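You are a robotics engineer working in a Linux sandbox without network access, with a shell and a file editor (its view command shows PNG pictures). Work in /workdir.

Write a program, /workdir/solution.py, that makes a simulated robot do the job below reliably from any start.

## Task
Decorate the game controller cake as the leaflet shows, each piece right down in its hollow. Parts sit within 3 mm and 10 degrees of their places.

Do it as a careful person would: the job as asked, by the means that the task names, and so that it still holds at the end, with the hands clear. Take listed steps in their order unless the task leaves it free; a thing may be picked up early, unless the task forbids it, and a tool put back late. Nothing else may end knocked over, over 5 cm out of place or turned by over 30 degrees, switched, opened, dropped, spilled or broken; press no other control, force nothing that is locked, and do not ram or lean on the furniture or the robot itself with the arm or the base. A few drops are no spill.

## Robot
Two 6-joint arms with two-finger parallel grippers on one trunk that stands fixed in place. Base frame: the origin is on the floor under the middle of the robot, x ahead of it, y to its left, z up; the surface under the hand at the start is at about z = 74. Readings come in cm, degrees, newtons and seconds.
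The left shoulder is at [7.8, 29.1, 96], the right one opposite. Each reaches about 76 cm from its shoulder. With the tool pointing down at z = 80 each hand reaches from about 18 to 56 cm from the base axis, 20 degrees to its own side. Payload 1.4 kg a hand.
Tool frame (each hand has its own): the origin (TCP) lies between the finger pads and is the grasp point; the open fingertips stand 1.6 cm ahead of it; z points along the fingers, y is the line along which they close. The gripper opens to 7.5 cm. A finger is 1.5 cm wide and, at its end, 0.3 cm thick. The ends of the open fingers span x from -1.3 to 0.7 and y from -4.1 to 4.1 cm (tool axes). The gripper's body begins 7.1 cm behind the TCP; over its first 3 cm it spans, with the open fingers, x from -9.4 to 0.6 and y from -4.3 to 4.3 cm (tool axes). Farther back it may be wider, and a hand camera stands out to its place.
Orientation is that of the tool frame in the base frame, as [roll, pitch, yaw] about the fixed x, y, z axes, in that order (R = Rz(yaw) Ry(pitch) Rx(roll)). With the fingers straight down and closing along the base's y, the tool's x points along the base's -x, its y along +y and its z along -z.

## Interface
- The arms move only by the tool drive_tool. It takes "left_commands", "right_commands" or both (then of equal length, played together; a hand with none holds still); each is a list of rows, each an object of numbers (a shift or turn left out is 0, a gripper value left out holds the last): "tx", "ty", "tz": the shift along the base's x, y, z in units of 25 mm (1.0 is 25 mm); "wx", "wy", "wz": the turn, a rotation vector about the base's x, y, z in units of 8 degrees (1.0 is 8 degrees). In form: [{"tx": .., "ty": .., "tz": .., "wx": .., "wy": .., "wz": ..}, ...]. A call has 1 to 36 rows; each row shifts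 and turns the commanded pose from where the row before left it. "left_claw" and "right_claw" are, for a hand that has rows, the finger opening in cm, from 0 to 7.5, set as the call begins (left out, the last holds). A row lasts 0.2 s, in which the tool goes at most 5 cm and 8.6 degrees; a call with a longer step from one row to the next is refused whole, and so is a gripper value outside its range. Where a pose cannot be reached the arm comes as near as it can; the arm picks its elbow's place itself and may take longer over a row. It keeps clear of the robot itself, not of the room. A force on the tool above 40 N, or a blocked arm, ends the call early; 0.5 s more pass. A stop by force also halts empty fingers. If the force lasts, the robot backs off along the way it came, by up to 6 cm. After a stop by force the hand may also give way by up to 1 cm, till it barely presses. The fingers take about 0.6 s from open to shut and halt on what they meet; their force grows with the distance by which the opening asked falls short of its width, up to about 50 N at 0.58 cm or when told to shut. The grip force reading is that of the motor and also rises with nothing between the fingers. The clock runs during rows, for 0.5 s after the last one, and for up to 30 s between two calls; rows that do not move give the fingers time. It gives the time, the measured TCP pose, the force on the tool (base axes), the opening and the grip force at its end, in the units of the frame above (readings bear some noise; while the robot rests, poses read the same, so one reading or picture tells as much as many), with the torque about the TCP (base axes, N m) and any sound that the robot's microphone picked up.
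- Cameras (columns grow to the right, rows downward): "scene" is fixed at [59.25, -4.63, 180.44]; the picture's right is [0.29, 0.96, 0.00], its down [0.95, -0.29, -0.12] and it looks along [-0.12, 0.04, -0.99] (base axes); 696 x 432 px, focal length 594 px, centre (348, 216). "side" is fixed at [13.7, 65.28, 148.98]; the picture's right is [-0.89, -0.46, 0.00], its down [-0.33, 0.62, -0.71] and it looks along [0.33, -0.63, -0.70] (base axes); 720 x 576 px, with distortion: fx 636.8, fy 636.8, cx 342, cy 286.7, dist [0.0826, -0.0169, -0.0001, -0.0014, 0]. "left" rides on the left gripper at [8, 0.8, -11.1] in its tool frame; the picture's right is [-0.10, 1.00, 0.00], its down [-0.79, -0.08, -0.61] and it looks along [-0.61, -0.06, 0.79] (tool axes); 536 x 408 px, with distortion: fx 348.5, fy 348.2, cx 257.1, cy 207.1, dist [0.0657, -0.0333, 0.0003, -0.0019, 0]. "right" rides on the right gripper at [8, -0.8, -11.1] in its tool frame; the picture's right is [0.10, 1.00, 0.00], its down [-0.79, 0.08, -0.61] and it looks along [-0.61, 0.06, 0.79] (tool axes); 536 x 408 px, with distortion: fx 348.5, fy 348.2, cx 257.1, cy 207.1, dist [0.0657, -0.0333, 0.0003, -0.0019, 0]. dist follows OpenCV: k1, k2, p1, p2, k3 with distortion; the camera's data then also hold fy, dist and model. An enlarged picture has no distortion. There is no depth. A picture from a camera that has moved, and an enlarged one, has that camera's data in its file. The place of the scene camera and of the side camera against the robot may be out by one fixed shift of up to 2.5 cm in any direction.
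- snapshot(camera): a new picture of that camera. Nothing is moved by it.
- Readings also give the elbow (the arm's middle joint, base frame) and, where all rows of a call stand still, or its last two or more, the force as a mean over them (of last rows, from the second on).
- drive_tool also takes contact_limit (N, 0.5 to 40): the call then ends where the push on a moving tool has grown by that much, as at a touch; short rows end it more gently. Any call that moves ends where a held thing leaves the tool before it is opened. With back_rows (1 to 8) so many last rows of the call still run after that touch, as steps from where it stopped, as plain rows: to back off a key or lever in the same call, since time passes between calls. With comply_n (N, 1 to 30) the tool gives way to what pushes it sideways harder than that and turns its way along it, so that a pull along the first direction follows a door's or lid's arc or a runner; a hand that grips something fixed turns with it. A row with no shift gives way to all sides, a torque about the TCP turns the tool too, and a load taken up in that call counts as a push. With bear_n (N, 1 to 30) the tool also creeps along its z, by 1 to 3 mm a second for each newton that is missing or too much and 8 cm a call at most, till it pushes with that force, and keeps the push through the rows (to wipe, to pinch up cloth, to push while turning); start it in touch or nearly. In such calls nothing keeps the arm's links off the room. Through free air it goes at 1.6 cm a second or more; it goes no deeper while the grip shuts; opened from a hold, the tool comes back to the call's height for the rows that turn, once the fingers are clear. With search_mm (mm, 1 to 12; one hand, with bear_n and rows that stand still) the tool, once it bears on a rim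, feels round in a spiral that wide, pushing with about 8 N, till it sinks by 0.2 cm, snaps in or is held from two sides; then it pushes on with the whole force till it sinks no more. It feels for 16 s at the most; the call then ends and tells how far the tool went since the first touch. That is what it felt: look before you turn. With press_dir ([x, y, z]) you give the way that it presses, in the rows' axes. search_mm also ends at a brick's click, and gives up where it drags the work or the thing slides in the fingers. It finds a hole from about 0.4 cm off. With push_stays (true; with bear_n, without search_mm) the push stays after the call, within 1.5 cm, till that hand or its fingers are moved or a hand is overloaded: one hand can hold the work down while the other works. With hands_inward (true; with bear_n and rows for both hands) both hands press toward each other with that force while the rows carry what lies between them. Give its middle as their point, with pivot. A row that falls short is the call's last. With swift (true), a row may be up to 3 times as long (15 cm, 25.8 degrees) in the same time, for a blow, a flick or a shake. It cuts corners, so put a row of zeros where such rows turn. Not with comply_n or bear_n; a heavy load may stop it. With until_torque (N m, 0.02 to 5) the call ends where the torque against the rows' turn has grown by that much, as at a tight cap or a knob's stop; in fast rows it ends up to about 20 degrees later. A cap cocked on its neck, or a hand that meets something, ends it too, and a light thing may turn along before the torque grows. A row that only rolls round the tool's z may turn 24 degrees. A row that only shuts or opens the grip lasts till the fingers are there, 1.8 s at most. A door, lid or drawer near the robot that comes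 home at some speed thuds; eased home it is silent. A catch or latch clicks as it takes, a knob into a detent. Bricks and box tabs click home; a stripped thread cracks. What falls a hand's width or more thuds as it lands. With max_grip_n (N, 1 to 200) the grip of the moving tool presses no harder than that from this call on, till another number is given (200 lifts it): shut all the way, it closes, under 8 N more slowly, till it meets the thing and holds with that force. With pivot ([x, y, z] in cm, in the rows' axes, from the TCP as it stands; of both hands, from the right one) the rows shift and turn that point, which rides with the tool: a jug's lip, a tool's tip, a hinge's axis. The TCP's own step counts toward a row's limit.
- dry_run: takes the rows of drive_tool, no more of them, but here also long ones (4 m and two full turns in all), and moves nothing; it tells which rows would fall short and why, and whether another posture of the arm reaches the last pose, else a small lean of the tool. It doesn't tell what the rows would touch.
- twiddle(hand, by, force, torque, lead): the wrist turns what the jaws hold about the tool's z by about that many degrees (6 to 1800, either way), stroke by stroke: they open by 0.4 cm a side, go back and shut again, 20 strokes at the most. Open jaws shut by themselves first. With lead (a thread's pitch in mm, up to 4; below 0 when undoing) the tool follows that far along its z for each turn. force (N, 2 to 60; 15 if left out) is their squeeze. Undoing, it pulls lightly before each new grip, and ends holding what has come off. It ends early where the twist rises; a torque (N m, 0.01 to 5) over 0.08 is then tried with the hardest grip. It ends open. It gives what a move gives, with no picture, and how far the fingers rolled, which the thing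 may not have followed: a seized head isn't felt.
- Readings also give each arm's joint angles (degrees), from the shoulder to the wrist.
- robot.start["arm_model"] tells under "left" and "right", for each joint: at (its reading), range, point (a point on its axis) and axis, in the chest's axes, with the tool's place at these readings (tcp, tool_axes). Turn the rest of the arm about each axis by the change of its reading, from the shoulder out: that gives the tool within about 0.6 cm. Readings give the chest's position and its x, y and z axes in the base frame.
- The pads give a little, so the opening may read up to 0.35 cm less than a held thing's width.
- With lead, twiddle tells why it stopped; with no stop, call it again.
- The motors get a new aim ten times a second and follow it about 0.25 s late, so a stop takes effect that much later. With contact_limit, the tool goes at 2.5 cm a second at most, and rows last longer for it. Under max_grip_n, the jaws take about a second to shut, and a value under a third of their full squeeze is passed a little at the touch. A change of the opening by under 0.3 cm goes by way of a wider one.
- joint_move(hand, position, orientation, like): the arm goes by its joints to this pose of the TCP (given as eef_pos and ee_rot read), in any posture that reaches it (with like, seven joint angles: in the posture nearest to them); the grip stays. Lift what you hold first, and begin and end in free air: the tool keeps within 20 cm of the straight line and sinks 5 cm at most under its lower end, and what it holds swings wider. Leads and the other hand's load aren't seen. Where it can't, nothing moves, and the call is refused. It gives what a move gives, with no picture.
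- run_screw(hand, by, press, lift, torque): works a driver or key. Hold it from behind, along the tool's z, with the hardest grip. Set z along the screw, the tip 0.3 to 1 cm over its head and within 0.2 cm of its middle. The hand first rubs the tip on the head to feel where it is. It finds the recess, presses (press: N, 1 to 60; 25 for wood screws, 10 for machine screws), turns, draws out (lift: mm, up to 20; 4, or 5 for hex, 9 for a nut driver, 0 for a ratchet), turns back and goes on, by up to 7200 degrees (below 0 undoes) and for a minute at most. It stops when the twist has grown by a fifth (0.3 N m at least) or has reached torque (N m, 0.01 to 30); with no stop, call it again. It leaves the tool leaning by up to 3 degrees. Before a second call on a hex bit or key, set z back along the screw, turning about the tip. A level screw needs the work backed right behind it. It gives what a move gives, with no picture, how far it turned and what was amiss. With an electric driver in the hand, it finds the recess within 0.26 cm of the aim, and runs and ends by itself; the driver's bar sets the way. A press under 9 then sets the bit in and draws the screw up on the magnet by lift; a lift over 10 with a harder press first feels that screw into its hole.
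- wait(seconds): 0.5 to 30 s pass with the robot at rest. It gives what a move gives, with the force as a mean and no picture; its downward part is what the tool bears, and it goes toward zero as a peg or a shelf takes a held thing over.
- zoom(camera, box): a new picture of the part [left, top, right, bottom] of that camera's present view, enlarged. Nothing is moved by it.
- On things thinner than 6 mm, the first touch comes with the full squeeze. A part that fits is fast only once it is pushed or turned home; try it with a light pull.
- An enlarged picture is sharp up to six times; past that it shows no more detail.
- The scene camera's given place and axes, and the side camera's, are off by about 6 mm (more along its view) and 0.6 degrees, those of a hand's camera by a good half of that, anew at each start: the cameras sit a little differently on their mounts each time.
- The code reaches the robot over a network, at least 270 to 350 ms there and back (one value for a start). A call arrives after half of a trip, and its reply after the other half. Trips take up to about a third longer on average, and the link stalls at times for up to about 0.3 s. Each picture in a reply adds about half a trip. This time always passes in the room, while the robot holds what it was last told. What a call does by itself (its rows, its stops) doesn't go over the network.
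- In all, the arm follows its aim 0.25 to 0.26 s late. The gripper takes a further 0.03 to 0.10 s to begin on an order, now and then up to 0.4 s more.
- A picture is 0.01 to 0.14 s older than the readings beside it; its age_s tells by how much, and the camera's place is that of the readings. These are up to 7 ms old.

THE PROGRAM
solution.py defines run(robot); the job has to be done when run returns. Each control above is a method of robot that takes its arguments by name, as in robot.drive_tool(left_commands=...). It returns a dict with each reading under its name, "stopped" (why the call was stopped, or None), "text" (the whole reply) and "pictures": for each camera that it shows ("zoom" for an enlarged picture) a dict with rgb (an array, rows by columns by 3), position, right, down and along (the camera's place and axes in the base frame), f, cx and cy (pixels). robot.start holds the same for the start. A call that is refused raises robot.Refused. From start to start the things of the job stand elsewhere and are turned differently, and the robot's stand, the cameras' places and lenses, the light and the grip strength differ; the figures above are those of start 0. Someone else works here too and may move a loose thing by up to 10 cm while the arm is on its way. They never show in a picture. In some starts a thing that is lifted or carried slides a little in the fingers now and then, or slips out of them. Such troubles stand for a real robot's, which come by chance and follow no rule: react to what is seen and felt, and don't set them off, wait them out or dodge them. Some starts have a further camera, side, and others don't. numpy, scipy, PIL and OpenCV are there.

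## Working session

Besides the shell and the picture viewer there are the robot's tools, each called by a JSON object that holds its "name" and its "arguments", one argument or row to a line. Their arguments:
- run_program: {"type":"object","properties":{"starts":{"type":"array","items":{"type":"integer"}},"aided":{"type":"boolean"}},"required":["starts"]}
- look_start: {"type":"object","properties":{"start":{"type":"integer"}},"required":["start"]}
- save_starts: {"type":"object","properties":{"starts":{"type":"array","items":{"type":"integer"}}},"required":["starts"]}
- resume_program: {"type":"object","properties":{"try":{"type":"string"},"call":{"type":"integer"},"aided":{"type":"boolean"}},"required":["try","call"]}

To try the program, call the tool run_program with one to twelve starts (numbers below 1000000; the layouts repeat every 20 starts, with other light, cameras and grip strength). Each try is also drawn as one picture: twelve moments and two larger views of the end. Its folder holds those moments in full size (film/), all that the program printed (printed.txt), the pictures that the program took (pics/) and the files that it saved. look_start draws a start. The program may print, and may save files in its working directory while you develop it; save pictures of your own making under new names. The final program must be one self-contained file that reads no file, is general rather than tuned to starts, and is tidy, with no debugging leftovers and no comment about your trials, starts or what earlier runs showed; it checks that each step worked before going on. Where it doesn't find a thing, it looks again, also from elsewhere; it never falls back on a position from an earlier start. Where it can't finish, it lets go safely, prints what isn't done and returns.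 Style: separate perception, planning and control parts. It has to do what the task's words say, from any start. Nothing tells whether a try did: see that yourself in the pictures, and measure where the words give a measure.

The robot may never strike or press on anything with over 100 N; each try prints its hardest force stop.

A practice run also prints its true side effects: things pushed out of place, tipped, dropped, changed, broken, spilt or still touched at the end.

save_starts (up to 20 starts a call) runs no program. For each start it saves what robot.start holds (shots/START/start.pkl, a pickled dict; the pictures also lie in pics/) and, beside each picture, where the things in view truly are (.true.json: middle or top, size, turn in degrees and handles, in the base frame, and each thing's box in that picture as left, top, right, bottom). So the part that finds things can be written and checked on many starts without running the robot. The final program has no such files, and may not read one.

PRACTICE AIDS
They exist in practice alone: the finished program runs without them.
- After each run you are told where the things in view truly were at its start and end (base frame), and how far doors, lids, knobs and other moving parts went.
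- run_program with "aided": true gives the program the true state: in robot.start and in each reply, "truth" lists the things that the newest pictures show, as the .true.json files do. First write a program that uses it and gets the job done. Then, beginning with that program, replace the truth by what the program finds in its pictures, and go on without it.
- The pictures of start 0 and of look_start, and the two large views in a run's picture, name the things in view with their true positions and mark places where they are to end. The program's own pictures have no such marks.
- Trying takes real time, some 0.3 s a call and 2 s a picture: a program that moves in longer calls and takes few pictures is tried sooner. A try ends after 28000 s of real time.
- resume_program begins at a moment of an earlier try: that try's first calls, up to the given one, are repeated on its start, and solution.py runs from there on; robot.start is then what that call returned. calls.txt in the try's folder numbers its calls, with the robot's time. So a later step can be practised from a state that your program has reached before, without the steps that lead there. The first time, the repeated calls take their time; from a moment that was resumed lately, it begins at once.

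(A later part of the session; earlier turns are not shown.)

```bash
cd /workdir; cat src/g_planning.py
```

```text
# =====================================================================================================================
# Planning: where an arm can stand, how it gets there, from where it looks, and how it holds a piece.
# =====================================================================================================================

OPEN = 7.5
PICK_GAP, RELEASE_GAP = 0.65, 0.3  # between each open finger and the piece
TRAVEL_GAP, CRUISE_GAP = 1.5, 2.5  # between a travelling arm and the things, at the ends of its way and in between
ARM_GAP = 4.5  # between the arms
HOVER = 0.8  # how far over its hollow a piece is lined up
REGRASP_COST = 6.0


def balls(body, angles):
    """Middles and radii of balls that hold the arm; those of the links come first."""
    joints = body.kinematics.joints(angles)
    links = [joints[..., :3, :] + part * np.diff(joints, axis=-2) for part in (1 / 3, 2 / 3, 1)]
    middles = np.concatenate(links + [carry(body.tool(angles), HAND_BALLS[:, :3])], -2)
    return middles, np.r_[[LINK_RADIUS] * 9, HAND_BALLS[:, 3]]


def gap_between(first, second):
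    distances = np.linalg.norm(first[0][..., None, :] - second[0], axis=-1)
    return (distances - first[1][:, None] - second[1]).min((-2, -1))


def path_along(start, corners, step):
    """Joint angles on the straight ways from the start through the corners, at most this angle apart."""
    legs = [np.linspace(a, b, int(np.abs(b - a).max() / step) + 2)[1:] for a, b in zip([start, *corners], corners)]
    return np.vstack([start, *legs])


def raised(angles, height):
    """Angles at which the tool is about so much higher and turned alike."""
    return angles + height / 42 * np.array([0, -1, 0, 1, 0, 0])


def over(limit, value):
    return np.maximum(value - limit, 0)


def looking_down(elevation, unlike=(), angle=50, axis=EZ):
    """Cost of a view: it should be near, so many degrees over the plane across an axis, and at an angle to some others."""
    def cost(rays, distances):
        alike = sum((over(angle_between(rays, ray) / DEG, angle) / 15) ** 2 for ray in unlike)
        return ((np.arcsin(np.abs(0.9999 * rays @ axis)) / DEG - elevation) / 10) ** 2 + distances / 6 + alike
    return cost


def looking_along(direction, distance):
    """Cost of a view that should have this direction and distance."""
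    def cost(rays, distances):
        return (angle_between(rays, direction) / (12 * DEG)) ** 2 + ((distances - distance) / 6) ** 2
    return cost


@dataclass
class Grasps:
    """Ways to hold a piece."""

    tools: np.ndarray  # poses of the tool in the piece's frame
    widths: np.ndarray
    bulks: np.ndarray  # in the tool's frame, the direction toward any part of the piece that is wider than that
    costs: np.ndarray

    def __getitem__(self, index):
        return Grasps(self.tools[index], self.widths[index], self.bulks[index], self.costs[index])


def on_pad(points, margin):
    near, far = finger_section(points[..., 2])[:2]
    return (points[..., 2] < FINGER[0, 0] - margin) & (points[..., 0] < near - margin) & (points[..., 0] > far + margin)


@cache
def grasps_of(shape):
    """All grasps in which the pads cover enough of a pinch and meet nothing else of the piece."""
    found = []
    for pinch in shape.pinches:
        face = lattice(*(np.unique(np.linspace(-half, half, 21)) for half in (pinch.half[0], 0, pinch.half[1])))
        bites = lattice(np.unique(pinch.half[0] * np.array([-0.7, 0, 0.7])), [0], pinch.half[1] * np.array([-1, -0.7, -0.35, 0, 0.35, 0.7, 1]))
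        inner = [carry(inverse(pinch.frame), (part[:, None] * t + part * (1 - t)).reshape(-1, 3))
                 for part in shape.parts for t in (0.5, 0.8)]
        wider = np.unique(np.round([p * [1, 0, 1] for p in np.vstack(inner) if abs(p[1]) > pinch.width / 2 + 0.05], 1), axis=0)
        bulk = unit(wider.reshape(-1, 3).sum(0))
        symmetry = np.sum(np.isclose(shape.alike @ pinch.frame[:3, 1::2], pinch.frame[:3, 1::2]).all((1, 2)))
        for rotation in about(1, np.arange(0, 360 / symmetry - 3, 7.5) * DEG):
            tools = pose(rotation, bites - 1.15 * rotation[:, 2])
            covered = on_pad(carry(inverse(tools), face), 0.05)
            spans = [np.linalg.norm(np.ptp(face[row], axis=0)) * (0.7 if pinch.half[0] else 1) if row.any() else 0
                     for row in covered]
            free = ~on_pad(carry(inverse(tools), wider.reshape(-1, 3)), -0.25).any(1)
            found += [(pinch.frame @ tool, pinch.width, bulk @ rotation, pinch.cost + 5 * over(span, 0.85) + 0.4 * abs(bite[0]))
                      for tool, span, bite, clear in zip(tools, spans, bites, free) if clear and span > 0.38]
    return Grasps(*map(np.array, zip(*found)))


def levelled(shape, place):
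    """The same place; a round shape is turned about its axis till its y is level."""
    if not shape.round or abs(place[2, 2]) > 0.999:
        return place
    return place @ pose(about(2, np.arctan2(place[2, 1], place[2, 0])))


def gripped(shape, relative):
    """The pose in the tool's frame that a piece takes when the flat pads close on it at this pose."""
    closing = relative[1, :3]
    largest = np.abs(closing) == np.abs(closing).max()
    axis = unit(closing * ([1, 1, 0] if shape.round and not largest[2] else largest))
    way = np.cross(relative[:3, :3] @ axis, EY)
    return pose(turn(unit(way) * np.arcsin(np.linalg.norm(way))) @ relative[:3, :3], relative[:3, 3] * [1, 0, 1])


@dataclass
class Stances:
    """For each grasp, the best joint angles at which it holds a piece at some place, that place, and their cost."""

    costs: np.ndarray
    angles: np.ndarray
    places: np.ndarray


class Planner:
    """Plans among what a scene holds, leaving out the piece that is being handled."""

    MARGINS = (0, 0.25, 0.5, 0.75, 1.25, 2, 3, 4)

    def __init__(self, scene, piece=None):
        self.scene, self.piece = scene, piece
        heights = scene.heights(piece)
        self.layers = [cv2.dilate(heights, disc(margin / CELL)) for margin in self.MARGINS]
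        self.walls = distances_from(heights > scene.table + 30)

    def clearance(self, points):
        """How far points are from the things under and beside them, up to the widest margin."""
        index, height = np.ravel_multi_index(cells(points), PLAN.shape[:2]), np.float32(points[..., 2])
        gap = np.minimum(height - self.layers[0].take(index), self.MARGINS[-1])
        for layer, margin in zip(self.layers[1:], self.MARGINS):
            gap = np.minimum(gap, np.maximum(height - layer.take(index), margin + CELL / 2))
        return gap

    def gaps(self, body, angles, openings):
        """Clearance of the fingertips, and of the rest of the arm, which needs more the farther back it is."""
        gaps = self.clearance(carry(body.tool(angles), gripper_points(openings)))
        gaps = gaps - 0.04 * over(2, np.linalg.norm(gripper_points(0), axis=-1))
        links = self.walls[cells(body.kinematics.joints(angles))].min(-1) - LINK_RADIUS
        return gaps[..., :TIP_POINTS].min(-1), np.minimum(gaps[..., TIP_POINTS:].min(-1), links)

    def headroom(self, arm, path):
        """Clearance of the arm and its load along a path, as if the whole table were as high as the cake."""
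        tools = arm.body.tool(path)
        points = carry(tools, np.r_[gripper_points(arm.opening), arm.load_points()])
        return np.min([*self.gaps(arm.body, path, arm.opening), points[..., 2].min(-1) - self.scene.cake[2, 3],
                       self.clearance(points[:, len(GRIPPER_SURFACE[0]) - 1:]).min(-1)], 0)

    def ascent(self, arm, angles):
        """Joint angles on the way up from these till the arm is free to travel.

        The way is straight as far as the joints allow that with ease, and goes on about the shoulder.
        """
        kinematics, heights = arm.kinematics, np.arange(0.5, 14, 0.5)[:, None]
        path = arm.body.angles(shifted(arm.body.tool(angles), heights * EZ))
        easy = (kinematics.room(path) > -0.5 * DEG) & ((path[:, 2] - kinematics.crank > 33 * DEG) | (heights[:, 0] < 3))
        count = np.argmin(np.r_[easy, False])
        path = np.vstack([angles, path[:count]])
        path = kinematics.limited(np.vstack([path, raised(path[-1], heights[:len(heights) - count])]))
        return path[:1 + np.argmax(np.r_[self.headroom(arm, path)[:-1] > TRAVEL_GAP + 0.2, True])]

    def is_clear(self, arm, path, margin):
        """Whether a path keeps off the other arm, and off the things by a margin that narrows only toward its ends."""
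        gap, room, places = self.headroom(arm, path), arm.kinematics.room(path), arm.body.tool(path)[:, :2, 3]
        runs = np.linalg.norm(places[:, None] - places[[0, -1]], axis=-1)
        needed = np.minimum(np.minimum(gap[[0, -1]], TRAVEL_GAP) - 0.1 + 0.15 * runs, margin).min(1)
        from_other = gap_between(balls(arm.body, path), balls(arm.other.body, arm.other.angles))
        return (np.all(gap >= needed) and room.min() >= min(0, room[0], room[-1]) - 1e-6
                and from_other.min() >= min(ARM_GAP, from_other[0] - 0.3))

    def routes(self, arm, goal):
        """Corners of the clear ways to the goal: first those with room to spare, and of these the lowest."""
        start = arm.angles
        ways = [[goal]] + [[raised(start, up), raised(goal, down), goal] for up, down in
                           sorted(itertools.product((0, 3, 6, 10, 15), repeat=2), key=sum)[1:]]
        for up, down in itertools.product((0, 5, 12), repeat=2):
            first, last = raised(start, up), raised(goal, down)
            ways += [[first, arm.home, last, goal], [first, np.r_[arm.home[0], first[1:]], np.r_[arm.home[0], last[1:]], last, goal]]
        return (corners for margin in (CRUISE_GAP, TRAVEL_GAP) for corners in map(arm.kinematics.limited, ways)
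                if self.is_clear(arm, path_along(start, corners, 1.2 * DEG), margin))

    def viewpoints(self, arm, target, radius, cost, others):
        """Joint angles from which the arm's camera sees a target of this radius, the best first.

        The cost is a function of the directions of view and of the distances. `others` are the other arm's angles.
        """
        body, toward = arm.body, target - arm.body.kinematics.base
        headings = np.arctan2(toward[1], toward[0]) + np.arange(-105, 106, 15) * DEG
        rotations = about(2, headings)[:, None] @ about(1, np.arange(15, -50, -7.5) * DEG) @ Kinematics.DOWN
        looks = unit([(0, -0.33, 1), (0.35, -0.36, 1), (-0.35, -0.36, 1), (0, -0.05, 1)][:3 + (arm.opening > 7)])
        rotations, looks, distances = map(np.array, zip(*itertools.product(rotations.reshape(-1, 3, 3), looks, (19, 23, 28, 34, 42, 50))))
        rays = (rotations @ body.mount[:3, :3] @ looks[..., None])[..., 0]
        angles = body.angles(pose(rotations, target - distances[:, None] * rays - rotations @ body.mount[:3, 3]))
        room = body.kinematics.room(angles)
        costs = cost(rays, distances) + np.abs(looks[:, 0]) + 0.5 * np.abs(angles - arm.angles).max(-1) + np.exp(-room / (6 * DEG))
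        order = np.argsort(np.where(room > 2.5 * DEG, costs, np.inf))[:min(900, np.sum(room > 2.5 * DEG))]
        angles, rays, costs = angles[order], rays[order], costs[order]
        line = target - rays[:, None] * (radius + np.arange(0.5, 19, 0.7))[:, None]
        middles, radii = balls(arm.other.body, others)
        costs += 8 * over(np.minimum(self.clearance(line).min(1), gap_between((line, np.zeros(27)), (middles[:-4], radii[:-4]))), 1.0)
        costs += 2 * over(gap_between((line, np.zeros(27)), (middles[-3:], radii[-3:])), 0)
        free = (self.headroom(arm, angles) > TRAVEL_GAP + 0.5) & (gap_between(balls(body, angles), (middles, radii)) > ARM_GAP + 2.5)
        return angles[free][np.argsort(costs[free])]


class Handling(Planner):
    """Plans how one piece gets into one hollow, by way of the table where it needs a new grasp or the other hand."""

    def __init__(self, scene, arms, piece, hollow, tried):
        super().__init__(scene, piece)
        self.arms, self.hollow, self.shape, self.grasps = arms, hollow, piece.shape, grasps_of(piece.shape)
        self.tried = tried  # arms and their angles, which count as less good for another time

    def stances(self, arm, places, grasps, gap, exact=False):
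        """The best stances for holding a piece at any of the places with the fingers this much apart from it.

        An exact stance is one for fine work, with a well bent elbow and the camera high enough to see.
        """
        body, kinematics = arm.body, arm.body.kinematics
        places = (np.reshape(places, (-1, 1, 4, 4)) @ pose(self.shape.alike)).reshape(-1, 4, 4)
        slants, downs = (places[:, 2, :3] @ grasps.tools[:, :3, axis].T for axis in (1, 2))
        which, grasp = np.nonzero((np.abs(slants) < np.sin(22 * DEG)) & (downs < -np.cos((48 if exact else 55) * DEG)))
        tools, openings = places[which] @ grasps.tools[grasp], np.minimum(grasps.widths[grasp] + 2 * gap, OPEN)
        keep = self.clearance(carry(tools, gripper_points(openings, 4))).min(-1, initial=1) > 0.12
        keep &= np.sum(tools[:, 2, :3] * grasps.bulks[grasp], 1) < 0.4
        which, grasp, tools, openings = which[keep], grasp[keep], tools[keep], openings[keep]
        angles, above = body.angles(tools), body.angles(shifted(tools, 4 * EZ))
        room = np.minimum(kinematics.room(angles), kinematics.room(above))
        keep = room > 2 * DEG
        which, grasp, angles, room, openings = which[keep], grasp[keep], angles[keep], room[keep], openings[keep]
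        tips, rest = self.gaps(body, angles, openings)
        bend, lean = angles[:, 2] - kinematics.crank, np.arccos(np.minimum(-downs[which, grasp], 1))
        costs = (4 * np.exp(-tips / 0.25) + 4 * np.exp(-rest / 0.4) + 2 * np.exp(-room / (6 * DEG))
                 + (slants[which, grasp] / 0.2) ** 2 + (1 + 2 * exact) * (over(bend, 50 * DEG) / (25 * DEG)) ** 2
                 + exact * (over(25 * DEG, lean) / (16 * DEG)) ** 2 + 0.3 * lean + 0.15 * np.abs(angles[:, 4:]).sum(1))
        costs += sum(2.5 * (np.abs(angles - used).max(1) < 10 * DEG) for user, used in self.tried if user is arm)
        hand, parked = carry(body.tool(angles), HAND_BALLS[:, :3]), balls(arm.other.body, arm.other.home)
        from_other = np.min([gap_between((hand + height * EZ, HAND_BALLS[:, 3]), parked) for height in (0, 5, 10)], 0)
        costs[(tips < 0.12) | (rest < 0.2) | (from_other < ARM_GAP + 0.5)] = np.inf
        count = len(grasps.costs)
        best = Stances(np.full(count, np.inf), np.zeros((count, 6)), np.zeros((count, 4, 4)))
        order = np.argsort(-costs)
        best.costs[grasp[order]], best.angles[grasp[order]] = costs[order], angles[order]
        best.places[grasp[order]] = places[which[order]]
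        return best

    def insertions(self, arm, grasps):
        return self.stances(arm, shifted(self.scene.cake @ self.hollow.seat(), 0.25 * EZ), grasps, RELEASE_GAP, True)

    def free_spots(self):
        """Points on the table or a board, clear of everything, within easy reach of one arm or of both."""
        heights, scene = self.layers[0], self.scene
        flat = (cv2.dilate(heights, disc(1)) - heights < 0.1) & (heights < scene.table + 1.1) & scene.open & scene.field
        space = distances_from(~flat | footprint(carry(scene.cake, TRAY)))
        merit = 2 * np.minimum(space, 6) + np.minimum(distances_from(heights > scene.table + 3), 13)
        merit, spots = np.where(space > self.shape.radius + 1.2, merit, -np.inf), []
        reaches = [np.abs(np.linalg.norm(PLAN - arm.body.kinematics.base[:2], axis=-1) - 34) for arm in self.arms]
        for reach in 2 * (reaches + [np.max(reaches, 0)]):
            index = np.unravel_index(np.argmax(merit - 0.7 * reach), merit.shape)
            if np.isfinite(merit[index]):
                spots.append(np.r_[PLAN[index], heights[index]])
                merit = np.where(np.linalg.norm(PLAN - PLAN[index], axis=-1) < 7, -np.inf, merit)
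        return spots

    def layovers(self):
        """Poses in which the piece can be left, each followed by leaning poses that fall into it, and their costs."""
        shape, spots, found = self.shape, self.free_spots(), []
        for number, rest in enumerate(shape.rests[:3 if shape is BAR else 2]):
            rotations = yaws(12) @ raising(rest)
            wobbly = number == (0 if shape is STICK else 2)  # it stands on its end
            for spot, rotation in itertools.product(spots, rotations[distinct(shape, rotations, 10 * DEG)]):
                axes = [axis for axis in rotation.T[:2] if abs(axis[2]) < 0.1 and not wobbly]
                leaning = np.array([rotation] + [turn(way * 13 * DEG * axis) @ rotation for axis in axes for way in (-1, 1)])
                found.append((pose(leaning, spot + shape.drop(leaning)[:, None] * EZ), REGRASP_COST * (1 + wobbly)))
        return found

    def puts(self, arm, places, grasps):
        """Stances for leaving the piece at a layover: level if that is as easy, else leaning."""
        level, leaning = (self.stances(arm, some, grasps, PICK_GAP) for some in (places[:1], places[1:]))
        better = leaning.costs + 1 < level.costs
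        return level.costs, Stances(np.where(better, leaning.costs + 1, level.costs),
                                    np.where(better[:, None], leaning.angles, level.angles),
                                    np.where(better[:, None, None], leaning.places, level.places))

    @cached_property
    def direct(self):
        """For each arm and grasp, what it costs to put the piece straight into the hollow."""
        return np.array([self.insertions(arm, self.grasps).costs for arm in self.arms])

    @cached_property
    def prospects(self):
        """The layovers with what it costs from each till the piece is in, and that cost for each arm and grasp."""
        layovers, onward = self.layovers(), self.direct
        if not layovers:
            return [], onward
        both = [[self.puts(arm, places, self.grasps) for arm in self.arms] for places, _ in layovers]
        picks, puts = np.moveaxis([[(pick, put.costs) for pick, put in row] for row in both], 2, 0)
        for _ in range(3):
            values = np.array([cost for _, cost in layovers]) + (picks + self.grasps.costs + onward).min((1, 2))
            onward = np.minimum(self.direct, (puts + values[:, None, None]).min(0))
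        return [(places, value) for (places, _), value in zip(layovers, values) if np.isfinite(value)], onward

    def choose_grasp(self):
        """The arm, its angles and the grasp that leads to the hollow most easily; None if none does."""
        place = levelled(self.shape, self.piece.pose)
        askew = [nudged(place, np.r_[0, 0, 0, tilt * way + 5 * DEG * EZ * (index % 2)])
                 for tilt in (7 * DEG, 14 * DEG) for index, way in enumerate(yaws(10)[:, :, 0])]
        for places in (place, askew):
            picks = [self.stances(arm, places, self.grasps, PICK_GAP) for arm in self.arms]
            start = np.array([pick.costs for pick in picks]) + self.grasps.costs
            if start.min() < 8:
                break
        totals = start + self.direct
        if totals.min() > start.min() + 2 * REGRASP_COST:
            totals = start + self.prospects[1]
        number, grasp = np.unravel_index(np.argmin(totals), totals.shape)
        if np.isfinite(totals.min()):
            return self.arms[number], picks[number].angles[grasp], self.grasps[[grasp]]
        return None

    def choose_destination(self, arm, may_insert):
        """Where the arm should take what it holds: its angles, the piece's pose, and whether that is the hollow."""
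        held = replace(arm.grasp, tools=inverse(arm.hold)[None])
        best = insertion = self.insertions(arm, held)
        cost = best.costs[0] if may_insert else np.inf
        if cost > 2 * REGRASP_COST:
            for places, value in self.prospects[0]:
                _, put = self.puts(arm, places, held)
                if put.costs[0] + value < cost:
                    best, cost = put, put.costs[0] + value
        return (best.angles[0], best.places[0], best is insertion) if np.isfinite(cost) else (*self.refuge(arm), False)

    def refuge(self, arm):
        """The arm's angles and the piece's pose for leaving it anyhow on a free spot, as low as the fingers allow."""
        options = []
        for spot in self.free_spots():
            toward = spot - arm.kinematics.base
            rotation = about(2, np.arctan2(toward[1], toward[0])) @ about(1, -10 * DEG) @ Kinematics.DOWN
            lowest = (np.r_[arm.load_points(), gripper_points(0, 4) + 0.3 * EZ] @ rotation[2]).min()
            tool = pose(rotation, spot - lowest * EZ)
            angles = arm.body.angles(tool)
            if arm.kinematics.room(angles) > 0:
                options.append((min(self.gaps(arm.body, angles, OPEN)[1], 1) - 0.01 * np.linalg.norm(toward), angles, tool @ arm.hold))
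        if not options:
            raise Setback(f"there is nowhere to put the {self.piece.name}")
        return max(options, key=lambda option: option[0])[1:]
```

```bash
cd /workdir; cat src/h_control.py
```

```text
# =====================================================================================================================
# Control: driving one arm, its gripper and its camera.
# =====================================================================================================================


class Arm:
    """Drives an arm by its joint angles and makes up for the friction and the slack in its joints.

    A joint stays where it is while its aim is within a band about it, whose middle is off by a sag. So a move is
    aimed at the far edge of the band, and ends with the aim back in the middle. Both are learnt from move to move.
    """

    BAND = np.array([0.46, 0.35, 0.45, 0.7, 0.89, 0.91]) * DEG  # half widths without a load
    GROWTH = np.array([0, 0.025, 0.019, 0.06, 0, 0]) * DEG  # of these, for each cm that the hand is out from the joint
    SCATTER = np.array([0.12, 0.27, 0.35, 0.27, 0.1, 0.15]) * DEG  # of where a joint stops
    PLAY = np.array([0.17, 0.1, 0.1, 0.1, 0.1, 0.13]) * DEG
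    GRIP_FORCE = 22

    def __init__(self, robot, side):
        self.robot, self.side, self.other = robot, side, None
        self.body = Body(side, robot.start)
        self.kinematics = self.body.kinematics
        lens = robot.start["pictures"][side]
        self.picture_size, self.focal, self.centre = np.array(lens["rgb"].shape[1::-1]), lens["f"], (lens["cx"], lens["cy"])
        self.read = self.aim = self.kinematics.solve(read_pose(robot.start, side))
        self.adrift = True  # whether the aim that the robot holds is known only roughly
        self.slack, self.widening, self.sag = np.zeros((3, 6))
        self.opening = robot.start[side + "_gripper_width"]
        self.piece = self.grasp = self.hold = None  # what it holds, how, and the pose of that in the tool's frame
        self.home = self.stance(18, 5, 24, 5, 5)

    def stance(self, out, bearing, height, lean, heading):
        """Angles for a tool pose given about the arm's base: bearing and heading count outward, height from the table."""
        bearing, heading = np.sign(self.kinematics.base[1]) * np.array([bearing, heading]) * DEG
        position = self.kinematics.base * [1, 1, 0] + [out * np.cos(bearing), out * np.sin(bearing), TABLE_LEVEL + height]
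        return self.kinematics.solve(pose(about(2, heading) @ about(1, -lean * DEG) @ Kinematics.DOWN, position))

    @property
    def angles(self):
        return self.read - self.slack * self.body.slack()

    @property
    def tool(self):
        return self.body.tool(self.angles)

    def load_points(self):
        return carry(self.hold, self.piece.shape.points) if self.piece else np.zeros((0, 3))

    def parts(self, tool=None):
        """Convex parts of the arm, for leaving it out of the other camera's pictures."""
        tool, joints = self.tool if tool is None else tool, self.kinematics.joints(self.angles)
        ball = rounded_box(np.full(3, 2 * LINK_RADIUS), LINK_RADIUS)
        return ([carry(tool, part) for part in gripper_parts(self.opening) + [CAMERA_BOX]]
                + [np.r_[ball + start, ball + end] for start, end in zip(joints, joints[1:])])

    def band(self, angles):
        arms = carry(self.kinematics.forward(angles), [HAND_MIDDLE]) - self.kinematics.joints(angles)[:3]
        levers = np.abs(arms @ about(2, angles[0])[:, 0])
        return self.BAND + self.GROWTH * np.r_[0, levers, 0, 0] + self.widening

    def call(self, control, **arguments):
        try:
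            return getattr(self.robot, control)(**arguments)
        except self.robot.Refused as refusal:
            raise Setback(f"{control} was refused: {refusal}") from refusal

    def take_in(self, reply, aim):
        """Notes the reply to a move that was to end at this aim."""
        read = self.kinematics.solve(read_pose(reply, self.side))
        self.slack = np.clip(self.slack + (read - self.read) / self.PLAY, -1, 1)
        self.read, self.opening, self.aim = read, reply[self.side + "_gripper_width"], aim
        hindrance = reply["stopped"] or "out of reach" in reply["text"] and "it can go no farther"
        if hindrance:
            self.aim, self.adrift = self.kinematics.limited(self.read), True
        if self.piece and self.opening < self.grasp.widths[0] - 0.7:
            raise Setback(f"the {self.lose().name} slipped out of the fingers")
        if hindrance:
            raise Setback(f"the {self.side} arm was stopped: {hindrance}")

    def lose(self):
        """Takes the piece as no longer held, and as being somewhere near where it was. Returns it."""
        piece, self.piece = self.piece, None
        piece.pose, piece.sure = self.tool @ self.hold, False
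        return piece

    def commands(self, aims):
        """The argument that has the robot go through these joint aims, a row for each."""
        tools = self.kinematics.forward([self.aim, *aims])
        steps = [difference(to, start) / np.repeat([2.5, 8 * DEG], 3) for start, to in zip(tools, tools[1:])]
        return {self.side + "_commands": [dict(zip(("tx", "ty", "tz", "wx", "wy", "wz"), step.tolist())) for step in steps]}

    def drive(self, aims, **options):
        for first in range(0, len(aims), 36):
            batch = self.kinematics.limited(aims[first:first + 36])
            self.take_in(self.call("drive_tool", **self.commands(batch), **options), batch[-1])

    def can_follow(self, corners):
        """Whether the robot would let the arm go this way."""
        path = path_along(self.aim, corners, 4 * DEG)
        aims = self.kinematics.limited(path[:0:-(1 + len(path) // 36)][::-1])
        return "fall short" not in self.call("dry_run", **self.commands(aims))["text"]

    def rows_to(self, start, goal, step):
        """Aims from one aim to another, so that the tool goes at most `step` cm and twice as many degrees a row."""
        tools = self.kinematics.forward(np.linspace(start, goal, 9))
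        moves = 8 * np.array([difference(to, at) for at, to in zip(tools, tools[1:])])
        size = max(np.linalg.norm(moves[:, :3], axis=1).max(), np.linalg.norm(moves[:, 3:], axis=1).max() / DEG / 2,
                   np.abs(goal - start).max() / DEG / 2)
        return list(np.linspace(start, goal, int(size / step) + 2)[1:])

    def follow(self, corners, step, pause=0, free=True):
        """Moves the joints straight from corner to corner, with so many rows of rest at each.

        The bands are learnt from where the joints stop or creep to, if the move is meant to be free of any touch.
        """
        aims, at, ways = [self.aim], self.angles, np.zeros(6)
        for corner in corners:
            turned = (np.abs(corner - at) > 0.005 * DEG) & (np.sign(corner - at) != ways)
            ways = np.where(turned, np.sign(corner - at), ways)
            if turned.any():
                aims += self.rows_to(aims[-1], at - self.sag + ways * self.band(at) * np.where(turned, 0.8, 1), 3.5)
            aims += self.rows_to(aims[-1], corner - self.sag + ways * self.band(corner), step)
            aims, at = aims + [aims[-1]] * pause, corner
        self.drive(aims[1:] + [aims[-1]] * (2 - pause) + self.rows_to(aims[-1], at - self.sag, 3.5))
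        if free and not self.adrift and self.kinematics.room(at) > 1.5 * DEG:
            lesson = np.clip(self.angles - at, -0.8 * DEG, 0.8 * DEG)
            crept = np.abs(lesson) > 0.35 * DEG
            self.sag = np.clip(self.sag + np.where(ways != 0, 0.2, 0.7 * crept) * lesson, -1.5 * DEG, 1.5 * DEG)
            self.widening = np.clip(self.widening - 0.08 * lesson * ways, -0.3 * DEG, 0.6 * DEG)

    def swing(self, corners):
        """A long move through free air, after which the robot is told its aim anew if that is in doubt."""
        self.follow(corners, 3.0 if self.piece else 3.8, 1)
        if self.adrift or np.abs(self.angles - corners[-1]).max() > 3 * DEG:
            tool = self.kinematics.forward(self.aim)
            turned = Rotation.from_matrix(tool[:3, :3]).as_euler("xyz", degrees=True)
            with suppress(self.robot.Refused):
                self.take_in(self.robot.joint_move(hand=self.side, position=tool[:3, 3].tolist(), orientation=turned.tolist(),
                                                   like=self.kinematics.to_readings(self.aim).tolist()), self.aim)
                self.adrift = False
                self.follow(corners[-1:], 1.5)

    def slide(self, tool, step=1.2, free=True):
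        """Takes the tool straight to a pose."""
        move = difference(tool, self.tool)
        parts = np.linspace(0, 1, int(np.linalg.norm(move[:3]) / 1.5) + 2)[1:]
        corners = self.body.angles(np.array([nudged(self.tool, part * move) for part in parts]))
        if self.kinematics.room(corners).min() < -1.5 * DEG:
            raise Setback("the place is out of reach")
        self.follow(corners, step, free=free)

    def correction(self, goal, frame, tolerances, loose=()):
        """The joint steps that best bring a frame that rides on the tool to the goal.

        Only those joints are used whose moving is worth their scatter; that of the loose joints doesn't count.
        """
        now, free = self.tool @ frame, np.isin(np.arange(6), loose)
        miss = difference(goal, now) / tolerances
        slopes = np.array([difference(self.body.tool(self.angles + 1e-3 * way) @ frame, now) for way in np.eye(6)]).T
        slopes, options = slopes / 1e-3 / tolerances[:, None], []
        for chosen in itertools.product((False, True), repeat=6):
            used = np.array(chosen) | free
            step = used * np.linalg.lstsq(np.r_[slopes * used, np.eye(6) / (15 * DEG)], np.r_[miss, np.zeros(6)], rcond=None)[0]
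            scatter = np.sum((slopes * (used & ~free) * self.SCATTER / 2) ** 2)
            options.append((np.sum((slopes @ step - miss) ** 2) + scatter + 0.7 * np.any(used & ~free), step))
        return min(options, key=lambda option: option[0])[1]

    def trim(self, tool, tolerances):
        """Brings the tool to within tolerances of a pose nearby."""
        for _ in range(2):
            step = self.correction(tool, np.eye(4), tolerances)
            if step.any():
                self.follow([self.angles + 0.85 * step], 1.0, free=False)

    def lever(self):
        """How far the tool sinks for each radian of the shoulder."""
        return np.linalg.norm(self.tool[:2, 3] - self.kinematics.base[:2])

    def line_up(self, goal, frame, tolerances):
        """Brings a frame that rides on the tool to where a dip lowers it onto the goal. Returns the number of moves."""
        for count in range(7):
            step = self.correction(goal, frame, tolerances, [SHOULDER])
            height = step[SHOULDER] * self.lever()
            step[SHOULDER] = 0 if 0.6 * HOVER < height < 1.6 * HOVER else (height - HOVER) / self.lever()
            if not step.any():
                break
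            self.follow([self.angles + (1 if abs(step).max() > 1.5 * DEG else 0.85) * step], 1.0, free=height > 0.4 * HOVER)
        return count

    def dip(self, depth):
        """Lowers the tool, or lifts it, by the shoulder alone, which keeps it on a known arc."""
        self.follow([self.angles + depth / self.lever() * np.eye(6)[SHOULDER]], 0.25, free=False)

    def ease(self):
        """Stops pressing."""
        self.drive(self.rows_to(self.aim, self.angles - self.sag, 1.0))

    def spread(self, opening):
        """Sets the fingers so far apart."""
        self.piece = None
        self.drive([self.aim] * 3, **{self.side + "_claw": float(min(opening, OPEN))})

    def shut(self):
        self.drive([self.aim] * 6, **{self.side + "_claw": 0.0}, max_grip_n=self.GRIP_FORCE)

    def look(self, point=None, span=None):
        """A whole view, or one that is enlarged about a point so that it is `span` cm high there."""
        size, pixel, zoom = self.picture_size, self.picture_size / 2, 1.0
        if point is not None:
            inner = carry(inverse(self.tool @ self.body.mount), [point])[0]
            pixel, zoom = inner[:2] / inner[2] * self.focal + self.centre, np.clip(size[1] * inner[2] / self.focal / span, 1, 6)
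        half = size / 2 / zoom
        middle = np.clip(pixel, half, size - half)
        picture = self.call("zoom", camera=self.side, box=np.r_[middle - half, middle + half].tolist())["pictures"]["zoom"]
        return View(picture, self.body, np.r_[self.read, self.slack], self.opening, self.other.parts())
```

```bash
cd /workdir; cat src/i_job.py
```

```text
# =====================================================================================================================
# The job: looking round, then picking, regrasping and setting in piece by piece, with a check after each step.
# =====================================================================================================================

# Poses of each hand for a look round, and for a wider one: distance and bearing from its base, height, lean and heading.
ROUND = ((25, 8, 25, 5, 8), (33, 4, 29, 15, 4), (37, -32, 28, 15, -15), (29, -42, 25, 5, -15), (19, 5, 24, -6, 5))
WIDER_ROUND = ROUND + ((42, -10, 30, 30, -10), (42, -30, 30, 30, -30), (22, -20, 26, 0, -20))
ENTERED = 0.28  # how far under the rim a piece has to be for being in its hollow
MISHAPS = (Setback, ValueError, cv2.error)  # a fit to a bad picture may fail in its arithmetic


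class Lookout:
    """Moves the arms about and keeps the scene up to date with their cameras."""

    def __init__(self, robot):
        self.arms = left, right = Arm(robot, "left"), Arm(robot, "right")
        left.other, right.other = right, left
        self.scene = None

    def rise(self, arm, planner, step=1.2):
        path = planner.ascent(arm, arm.angles)
        if len(path) > 1:
            arm.follow(path[:0:-3][::-1], step)

    def way(self, arm, goals, planner):
        """Corners of a way that is clear and that the robot allows, to the first goal that has one; None if none has."""
        ways = (corners for goal in goals for corners in itertools.islice(planner.routes(arm, goal), 6))
        return next(filter(arm.can_follow, ways), None)

    def travel(self, arm, goals, planner):
        """Takes the arm to the first of the goals that it can get to, if need be by parking the other. Tells whether it did."""
        self.rise(arm, planner)
        corners = self.way(arm, goals, planner)
        if corners is None and not arm.other.piece:
            self.park(arm.other)
            corners = self.way(arm, goals, planner)
        if corners is not None:
            arm.swing(corners)
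        return corners is not None

    def park(self, arm):
        if self.scene is None:
            arm.swing([arm.home])
        elif np.abs(arm.angles - arm.home).max() > 3 * DEG:
            planner = Planner(self.scene, arm.piece)
            self.rise(arm, planner)
            corners = self.way(arm, [arm.home], planner)
            arm.swing([arm.kinematics.limited(raised(arm.angles, 10)), arm.home] if corners is None else corners)

    def make_room(self, arm, angles, gap):
        """Parks the other arm if it is idle and would be nearer than this to the arm at these angles."""
        if not arm.other.piece and gap_between(balls(arm.body, angles), balls(arm.other.body, arm.other.angles)) < gap:
            self.park(arm.other)

    def face(self, arm, planner, target, radius, cost, others=None):
        """Brings an empty hand's camera to a good place for seeing the target. Tells whether it did.

        `others` are the angles that the other arm is going to have, if it is at work.
        """
        if arm.opening < 7:
            self.rise(arm, planner)
            arm.spread(OPEN)
        goals = planner.viewpoints(arm, target, radius, cost, arm.other.home if others is None else others)
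        if not len(goals):
            return False
        self.make_room(arm, goals[0], 12)
        return np.abs(goals[0] - arm.angles).max() < 2 * DEG or self.travel(arm, goals[:6], planner)

    def peer(self, planner, target, radius, cost, span, far=False):
        """A view of the target by the nearer, or the farther, of the empty hands that can get to one."""
        for arm in sorted(self.arms, key=lambda arm: np.linalg.norm(target - arm.kinematics.base), reverse=far):
            if not arm.piece and self.face(arm, planner, target, radius, cost):
                return arm.look(target, span)
        raise Setback("neither hand can get a view")

    def survey(self):
        """Looks over the table and calibrates the hands on the cake, anew if that is moved meanwhile. Returns the views."""
        for arm in self.arms:
            self.park(arm)
            arm.spread(OPEN)
        for stances in 2 * [ROUND] + 2 * [WIDER_ROUND]:
            views = self.look_round(stances)
            cake = self.calibrate(views, None)
            if cake is not None and self.cake_stayed(views):
                self.scene = Scene(cake, views)
                views += self.circle_cake()
                if self.cake_stayed(views):
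                    self.scene = Scene(self.calibrate(views, cake), views)
                    return views
        raise Setback("the cake is not to be seen, or doesn't stay where it is")

    def look_round(self, stances):
        """Both hands' views from these stances. At first, each camera is set right by the table's colour and its fingers."""
        views = []
        for arm in self.arms:
            for stance in stances:
                arm.swing([arm.stance(*stance)])
                views.append(arm.look())
                if self.scene is None and arm.body.mount is arm.body.given_mount:
                    arm.body.tint = views[-1].wood_tint()
                    arm.body.fit_mount(arm.look(carry(arm.tool, [-EX])[0], 8.5))
            arm.swing([arm.home])
        return views

    def circle_cake(self):
        """Both hands' views of the cake, from close by and from several sides."""
        planner, middle, views = Planner(self.scene), self.scene.cake[:3, 3], []
        for arm in self.arms:
            toward = unit((middle - arm.kinematics.base) * [1, 1, 0])
            for heading, elevation in ((-65, 35), (-25, 62), (0, 30), (25, 55), (65, 35)):
                direction = about(2, heading * DEG) @ toward - np.tan(elevation * DEG) * EZ
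                if self.face(arm, planner, middle, 3, looking_along(direction, 30)):
                    views.append(arm.look(middle, 27))
            self.park(arm)
        return views

    def cake_stayed(self, views):
        """Tells whether a new view from the same place bears out the first of the views that shows the cake."""
        for view, before, _ in sightings(views, None):
            arm = next(arm for arm in self.arms if arm.body is view.body)
            arm.swing([view.posture[:6]])
            again = arm.look()
            arm.swing([arm.home])
            return shows_cake_again(again, before)
        return False

    def calibrate(self, views, cake):
        """Calibrates the arms on the cake, which is near the given pose if there is one. Returns its pose, if known."""
        bodies = [arm.body for arm in self.arms]
        for body in bodies:
            body.errors = Body.USUAL if cake is None else body.errors
        for _ in range(3 if cake is None else 2):
            found = list(sightings(views, cake))
            if not found:
                break
            best = max((fit for _, fit, _ in found), key=lambda fit: fit.support ** 2 * fit.seen)
            cake = calibrate(bodies, [(view, inverse(view.pose) @ fit.place, information) for view, fit, information in found],
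                             best.place if cake is None else cake)
        for view in views:
            view.update()
        return cake

    def look_again(self):
        """Finds the cake and the boards anew, as they may have been moved. Returns the views of the table."""
        self.follow_cake()
        for arm in self.arms:
            self.park(arm)
            arm.spread(OPEN)
        views = self.look_round(ROUND)
        self.scene.furnish(views)
        return views

    def follow_cake(self):
        """Finds the cake anew, and takes what sits in it along."""
        scene = self.scene
        for arm in self.arms:
            self.park(arm)
        for far in (False, True):
            view = self.peer(Planner(scene), scene.cake[:3, 3], 4, looking_along(EX - 2 * EZ, 38), 40, far)
            fit, _ = find_cake(view, scene.cake[2, 3], view.covered)
            if fit.support > 0.4 and fit.seen > 60:
                move = difference(fit.place, scene.cake) * [1, 1, 0, 0, 0, 1]
                cake = nudged(scene.cake, move) if np.any(np.abs(move) > spreads(0.6, 1.5 * DEG)) else scene.cake
                for piece in scene.filled.values():
                    piece.pose = cake @ inverse(scene.cake) @ piece.pose
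                scene.cake = cake
                return

    def examine(self, piece):
        """Looks closely, from up to four sides, at where a piece is thought to be. Tells whether it is there."""
        scene, shape, offset = self.scene, piece.shape, abs(piece.shape.parts[0][:, 2].mean())
        near = np.minimum(piece.pose[:3, 3], [np.inf, np.inf, scene.ground()[cells(piece.pose[:3, 3])] + shape.size[2] / 2 + offset])
        piece.pose, piece.sure = pose(piece.pose[:3, :3], near), False
        planner, views, seen, axis = Planner(scene, piece), [], {}, EZ
        for elevation in (60, 25, 45, 45):
            cost = looking_down(elevation, [near - view.pose[:3, 3] for view in views], axis=axis)
            views.append(self.peer(planner, near, shape.radius, cost, 2 * shape.radius + 4 * offset + (3.5 if views else 6.5)))
            pixel = scene.pick_out(views[-1], piece.name, near, 2 + shape.radius)
            if pixel is not None:
                seen[views[-1]] = pixel
                near = meeting_point(seen, seen.values(), near)
            if 2 * len(seen) < len(views):
                break
            if len(views) > 1:
                fit, clear = locate(scene, piece, views, near, 1 + offset)
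                support = sorted(fit.supports)[-2]
                piece.pose, piece.sure, axis = fit.place, support > 0.45, fit.place[:3, 2] if shape is BUTTON else EZ
                if clear and support > 0.62:
                    break
        return piece.sure

    def take_stock(self, views):
        """Finds the pieces that the views show, and looks at each closely; then searches for those that are missing."""
        scene, wanted = self.scene, [hollow.piece for hollow in HOLLOWS]
        likely = {name: [place for place, _ in scene.candidates(views, name)] for name in PIECES}
        for name, places in likely.items():
            scene.pieces += [Thing(name, *PIECES[name], pose(position=place)) for place in places[:max(1, wanted.count(name))]]
        missing = [piece for piece in sorted(scene.pieces, key=lambda piece: -piece.pose[1, 3]) if not self.confirm(piece)]
        views = self.look_again()
        for piece in missing:
            self.search(piece.name, piece.pose[:3, 3], views, 12 if piece.name in wanted else 1)

    def confirm(self, piece):
        """Tells whether a close look finds the piece, and strikes it from the scene if not."""
        try:
            self.examine(piece)
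        except MISHAPS as mishap:
            print(f"{piece.name}: {mishap}")
        if not piece.sure:
            self.scene.pieces.remove(piece)
        return piece.sure

    def search(self, name, near, views, looks):
        """Seeks a piece in the views, then with further looks: near a place, and wherever none has shown. Returns it, if found."""
        scene, tried = self.scene, []
        reach = np.min([np.linalg.norm(PLAN - arm.kinematics.base[:2], axis=-1) for arm in self.arms], 0)
        unseen = (scene.field & (reach < 68)) * (0.05 + np.exp(-(np.linalg.norm(PLAN - near[:2], axis=-1) / 12) ** 2))
        for number in range(looks + 1):
            if number:
                index = np.unravel_index(np.argmax(blurred(np.float32(unseen), 3 / CELL) * scene.field), unseen.shape)
                target, views = np.r_[PLAN[index], scene.ground()[index] + 1], []
                unseen *= np.where(np.linalg.norm(PLAN - target[:2], axis=-1) < 5, 0.3, 1)
                with suppress(Setback):
                    views = [self.peer(Planner(scene), target, 1, looking_along(-EZ, 32), 30, number % 3 == 0)]
            for view in views:
                unseen *= np.where(scene.overlooked(view), 0.03 if number else 0.6, 1)
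            for place, _ in scene.candidates(views, name)[:3]:
                if all(np.linalg.norm(place - other) > 2 for other in tried[-6:]):
                    tried.append(place)
                    scene.pieces.append(Thing(name, *PIECES[name], pose(position=place)))
                    if self.confirm(scene.pieces[-1]):
                        return scene.pieces[-1]
        return None


class Decorator(Lookout):
    """Takes the pieces to their hollows."""

    def __init__(self, robot):
        super().__init__(robot)
        self.tried, self.misfits = [], 0  # stances used for the present hollow; insertions tried with the present hold

    def spare(self, hollow):
        """A piece for the hollow, seen closely; None if none is to be found."""
        seat = (self.scene.cake @ hollow.seat())[:3, 3]
        loose = [piece for piece in self.scene.pieces if piece.name == hollow.piece and piece not in self.scene.filled.values()]
        loose.sort(key=lambda piece: (piece.sure, np.linalg.norm(piece.pose[:3, 3] - seat)))
        if loose and (loose[0].sure or self.confirm(loose[0])):
            return loose[0]
        return self.search(hollow.piece, loose[0].pose[:3, 3] if loose else seat, self.look_again(), 14) or (loose[1:] or [None])[0]

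    def approach(self, arm, angles, planner):
        """Takes the arm to where it can come straight down to these angles."""
        self.tried.append((arm, angles))
        self.make_room(arm, angles, ARM_GAP + 3)
        if not self.travel(arm, planner.ascent(arm, angles)[-1:], planner):
            self.tried += 2 * self.tried[-1:]
            raise Setback(f"there is no clear way for the {arm.side} arm")

    def pick(self, handling):
        """Picks up the piece. Returns the arm that holds it."""
        piece, choice = handling.piece, handling.choose_grasp()
        piece.sure = False
        if not choice:
            raise Setback(f"there is no way to grasp the {piece.name}")
        arm, angles, grasp = choice
        tool, width = arm.body.tool(angles), grasp.widths[0]
        self.rise(arm, handling)
        arm.spread(width + 2 * PICK_GAP)
        self.approach(arm, angles, handling)
        for part in (0.4, 0):
            tool = self.aim_at(arm, piece, tool)
            arm.slide(shifted(tool, part * (arm.tool[2, 3] - tool[2, 3]) * EZ), free=part > 0)
        if np.linalg.norm(difference(tool, arm.tool)[:3]) > 0.7:
            self.look_again()
            raise Setback(f"the fingers are held up beside the {piece.name}")
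        arm.trim(tool, spreads(0.1, 2.5 * DEG))
        hold = gripped(piece.shape, inverse(arm.tool) @ piece.pose)
        arm.shut()
        if not width - 0.5 < arm.opening < width + 0.3:
            arm.spread(width + 2 * PICK_GAP)
            raise Setback(f"the fingers missed the {piece.name}")
        arm.piece, arm.grasp, arm.hold, self.misfits = piece, grasp, hold, 0
        self.rise(arm, handling)
        self.check_hold(arm)
        return arm

    def aim_at(self, arm, piece, tool):
        """Looks at a piece that is about to be grasped. Returns the tool's pose for that, as it now needs to be."""
        scene, middle = self.scene, piece.pose[:3, 3]
        view = arm.look(middle, 2 * piece.shape.radius + 4)
        sight = scene.sight(view, piece, scene.ground()[cells(middle)])
        fit = refit(piece, piece.pose, [sight], firmness([0.3, 0.3, 0.1], np.array([1, 1, 3]) * DEG), 1.0, EZ)
        if fit.seen < 0.3 * len(silhouette(view, piece.shape, piece.pose)[0]):
            return tool
        move = difference(fit.place, piece.pose)
        if fit.support < 0.45 or np.linalg.norm(move[:3]) > 1.0 or np.linalg.norm(move[3:]) > 10 * DEG:
            raise Setback(f"the {piece.name} is no longer where it was")
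        tool = shifted(tool, move[:3]) if piece.shape.round else fit.place @ inverse(piece.pose) @ tool
        piece.pose = fit.place
        return tool

    def check_hold(self, arm):
        """Looks how the piece sits in the fingers."""
        view = arm.look((arm.tool @ arm.hold)[:3, 3], 2 * arm.piece.shape.radius + 2.5)
        firm = firmness([0.25, 0.08, 0.25], np.array([1.5, 5, 1.5]) * DEG, view.tool[:3, :3])
        fit = refit(arm.piece, view.tool @ arm.hold, [Sight(view, view.covered)], firm, 1.0, view.tool[:3, 1])
        if fit.support > 0.5:
            arm.hold = inverse(view.tool) @ fit.place

    def put_down(self, arm, handling, angles, place):
        """Leaves the held piece on the table, to be grasped anew."""
        piece, tool = arm.piece, arm.body.tool(angles)
        self.approach(arm, angles, handling)
        self.check_hold(arm)
        lowest = np.r_[carry(tool, arm.load_points()), carry(tool, gripper_points(arm.opening, 4)) - 0.2 * EZ][:, 2].min()
        tool = shifted(tool, (place[2, 3] - piece.shape.drop(place[:3, :3]) - lowest) * EZ)
        arm.slide(shifted(tool, 1.5 * EZ))
        arm.slide(shifted(tool, -0.3 * EZ), 0.4, False)
        arm.ease()
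        piece.pose = pose(nearest_rest(piece.shape, place[:3, :3])[0], (arm.tool @ arm.hold)[:3, 3])
        arm.spread(arm.opening + 2 * PICK_GAP + 0.1)
        self.rise(arm, handling)

    def measure(self, arm, hollow, anchors):
        """Sees with both cameras where the held piece is over the cake. Returns the cake's pose as the arm should take it."""
        scene, piece, views = self.scene, arm.piece, []
        target = carry(scene.cake, [(*hollow.place, piece.shape.size[2] / 2)])[0]
        for each in (arm, arm.other):
            piece.pose = anchors[arm].move @ arm.tool @ arm.hold
            views.append(anchors[each].set_right(each.look(target, 9 + piece.shape.size[2])))
        own, start = views[0], views[0].tool @ arm.hold
        covers = [own.gripper, views[1].mask(arm.parts(own.tool), 0.2)]
        sights = [Sight(view, cover | scene.hidden(view, start[:3, 3], scene.cake[2, 3], piece, False), anchors[each].doubt, 0.3)
                  for view, cover, each in zip(views, covers, (arm, arm.other))]
        fit = refit(piece, start, sights, firmness(0.4, np.array([1.5, 4, 1.5]) * DEG, own.tool[:3, :3]), 1.0, own.tool[:3, 1])
        if max(fit.supports) < 0.55:
            self.check_hold(arm)
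            raise Setback(f"the {piece.name} doesn't show clearly in the fingers")
        linked = any(sight.doubt < 0.1 and support > 0.5 for sight, support in zip(sights, fit.supports))
        if not linked or self.misfits == 1 and any(sight.doubt == Anchor.UNKNOWN for sight in sights):
            self.follow_cake()
            raise Setback("the cake's hollows don't show where they were")
        arm.hold = inverse(own.tool) @ shifted(fit.place, fit.drifts[0])
        anchors[arm].move = fit.place @ inverse(arm.tool @ arm.hold)
        return inverse(anchors[arm].move) @ scene.cake

    def insert(self, arm, handling, angles, place):
        """Sets the held piece into its hollow while the other hand's camera watches, and lets go of it."""
        scene, hollow, piece, planned = self.scene, handling.hollow, arm.piece, arm.body.tool(angles)
        seat = pose((inverse(scene.cake) @ place)[:3, :3], hollow.seat()[:3, 3])
        target, anchors = carry(scene.cake, [(*hollow.place, 0.4)])[0], {each: Anchor(scene) for each in self.arms}
        self.misfits += 1
        self.approach(arm, angles, handling)
        self.face(arm.other, handling, target, 0.8, looking_down(32, [target - (planned @ arm.body.mount)[:3, 3]], 75), angles)
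        inward = unit((arm.kinematics.base - target) * [1, 1, 0])
        offsets = [0.02 * inward] + [0.08 * about(2, (2 * self.misfits + turns) * 140 * DEG) @ inward for turns in (-2, -1)]
        if not any(self.try_entering(arm, hollow, seat, anchors, planned, offset) for offset in offsets):
            raise Setback(f"the {piece.name} won't go into its hollow")
        piece.pose = scene.cake @ seat
        arm.spread(arm.opening + 2 * RELEASE_GAP + 0.1)
        self.rise(arm, handling, 0.5)
        views = [(anchor.set_right(each.look(piece.pose[:3, 3], 9 + piece.shape.size[2])), anchor.doubt) for each, anchor in anchors.items()]
        seated = seated_pose(scene, piece, hollow, views)
        if seated is None:
            raise Setback(f"the {piece.name} doesn't seem to sit right")
        piece.pose, piece.sure, scene.filled[hollow] = seated, True, piece

    def try_entering(self, arm, hollow, seat, anchors, planned, offset):
        """Lines the held piece up over its hollow and lowers it. Tells whether it went in; lifts it again if not."""
        shape = arm.piece.shape
        foot = pose(position=-shape.size[2] / 2 * seat[2, :3])
        tolerances = spreads([0.04, 0.04, 0.08], np.array([1.5, 1.5, 10 if shape.round else 2.6 / shape.radius]) * DEG)
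        for look in range(4):
            cake = self.measure(arm, hollow, anchors)
            rim, frame = cake @ shifted(seat, hollow.depth * EZ) @ foot, arm.hold @ foot
            tool = rim @ inverse(frame)
            room = carry(inverse(cake) @ tool, gripper_points(arm.opening, 4))[:, 2].min()
            if room < min(hollow.depth, 1) - 0.22 or np.linalg.norm(difference(tool, planned)[3:]) > 10 * DEG:
                raise Setback(f"the {arm.piece.name} sits otherwise in the fingers than was planned for")
            start = arm.tool
            moves = arm.line_up(shifted(rim, offset - 0.1 * EZ), frame, tolerances)
            if moves <= look and np.linalg.norm(difference(arm.tool, start)[:3]) < 0.8:
                break

        def sunk():
            return difference(rim, arm.tool @ frame)[2]

        arm.dip(min(0.7, room) - sunk())
        for _ in range(2):
            if 0.12 < sunk() < min(hollow.depth, room) - 0.2:
                arm.slide(shifted(arm.tool, (sunk() - min(hollow.depth + 0.15, room)) * EZ), 0.25, False)
        arm.ease()
        if sunk() > max(ENTERED, 0.4 * hollow.depth):
            return True
        arm.dip(-HOVER - sunk())
        return False

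    def advance(self, hollow):
        """Takes a piece one move nearer to the hollow. Tells whether there is a piece to go on with."""
        for arm in self.arms:
            if arm.piece:
                arm.ease()
            if arm.adrift and not arm.other.piece:
                self.park(arm.other)
        arm = next((arm for arm in self.arms if arm.piece), None)
        piece = arm.piece if arm else self.spare(hollow)
        if piece is None:
            return False
        if not arm and lies_at(piece.shape, piece.pose, self.scene.cake @ hollow.seat(), 0.35):
            self.scene.filled[hollow] = piece
            return True
        handling = Handling(self.scene, self.arms, piece, hollow, self.tried)
        arm = arm or self.pick(handling)
        angles, place, final = handling.choose_destination(arm, self.misfits < 3)
        (self.insert if final else self.put_down)(arm, handling, angles, place)
        return True

    def fill(self, hollow):
        """Works at a hollow till its piece sits in it, or till too much has gone wrong."""
        self.tried = []
        for _ in range(16):
            try:
                if hollow in self.scene.filled or not self.advance(hollow):
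                    break
            except MISHAPS as mishap:
                print(f"{hollow.piece}: {mishap}")
        self.let_go(hollow)

    def let_go(self, hollow):
        """Puts down whatever is still held."""
        for arm in self.arms * 3:
            try:
                if arm.piece:
                    handling = Handling(self.scene, self.arms, arm.piece, hollow, self.tried)
                    self.put_down(arm, handling, *handling.refuge(arm))
            except MISHAPS as mishap:
                print(f"{hollow.piece}: {mishap}")

    def inspect(self):
        """Looks at the whole cake with each hand. A hollow whose piece doesn't show right down in it counts as empty again."""
        scene, middle, views = self.scene, self.scene.cake[:3, 3], []
        for arm in self.arms:
            if self.face(arm, Planner(scene), middle, 4, looking_along(unit(middle - arm.kinematics.base) - 0.7 * EZ, 34)):
                anchor = Anchor(scene)
                views.append((anchor.set_right(arm.look(middle, 24)), anchor.doubt))
            self.park(arm)
        for hollow, piece in list(scene.filled.items()):
            if views and seated_pose(scene, piece, hollow, views) is None:
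                scene.filled.pop(hollow).sure = False

    def decorate(self):
        """Takes the leaflet's steps in their order, and within a step the hollows that are farther away first."""
        for _ in range(3):
            for step in STEPS:
                for hollow in sorted(step, key=lambda hollow: -(self.scene.cake @ hollow.seat())[0, 3]):
                    self.fill(hollow)
                if not all(hollow in self.scene.filled for hollow in step):
                    break
            else:
                self.inspect()
            if len(self.scene.filled) == len(HOLLOWS):
                return


def run(robot):
    job = Decorator(robot)
    for _ in range(3):
        try:
            if job.scene is None or not job.scene.pieces:
                job.take_stock(job.survey())
            job.decorate()
            for arm in job.arms:
                job.park(arm)
            break
        except MISHAPS as mishap:
            print(f"Interrupted: {mishap}")
    undone = [hollow.piece for hollow in HOLLOWS if job.scene is None or hollow not in job.scene.filled]
    print("Not in place: " + ", ".join(undone) if undone else "All pieces are in place.")
```

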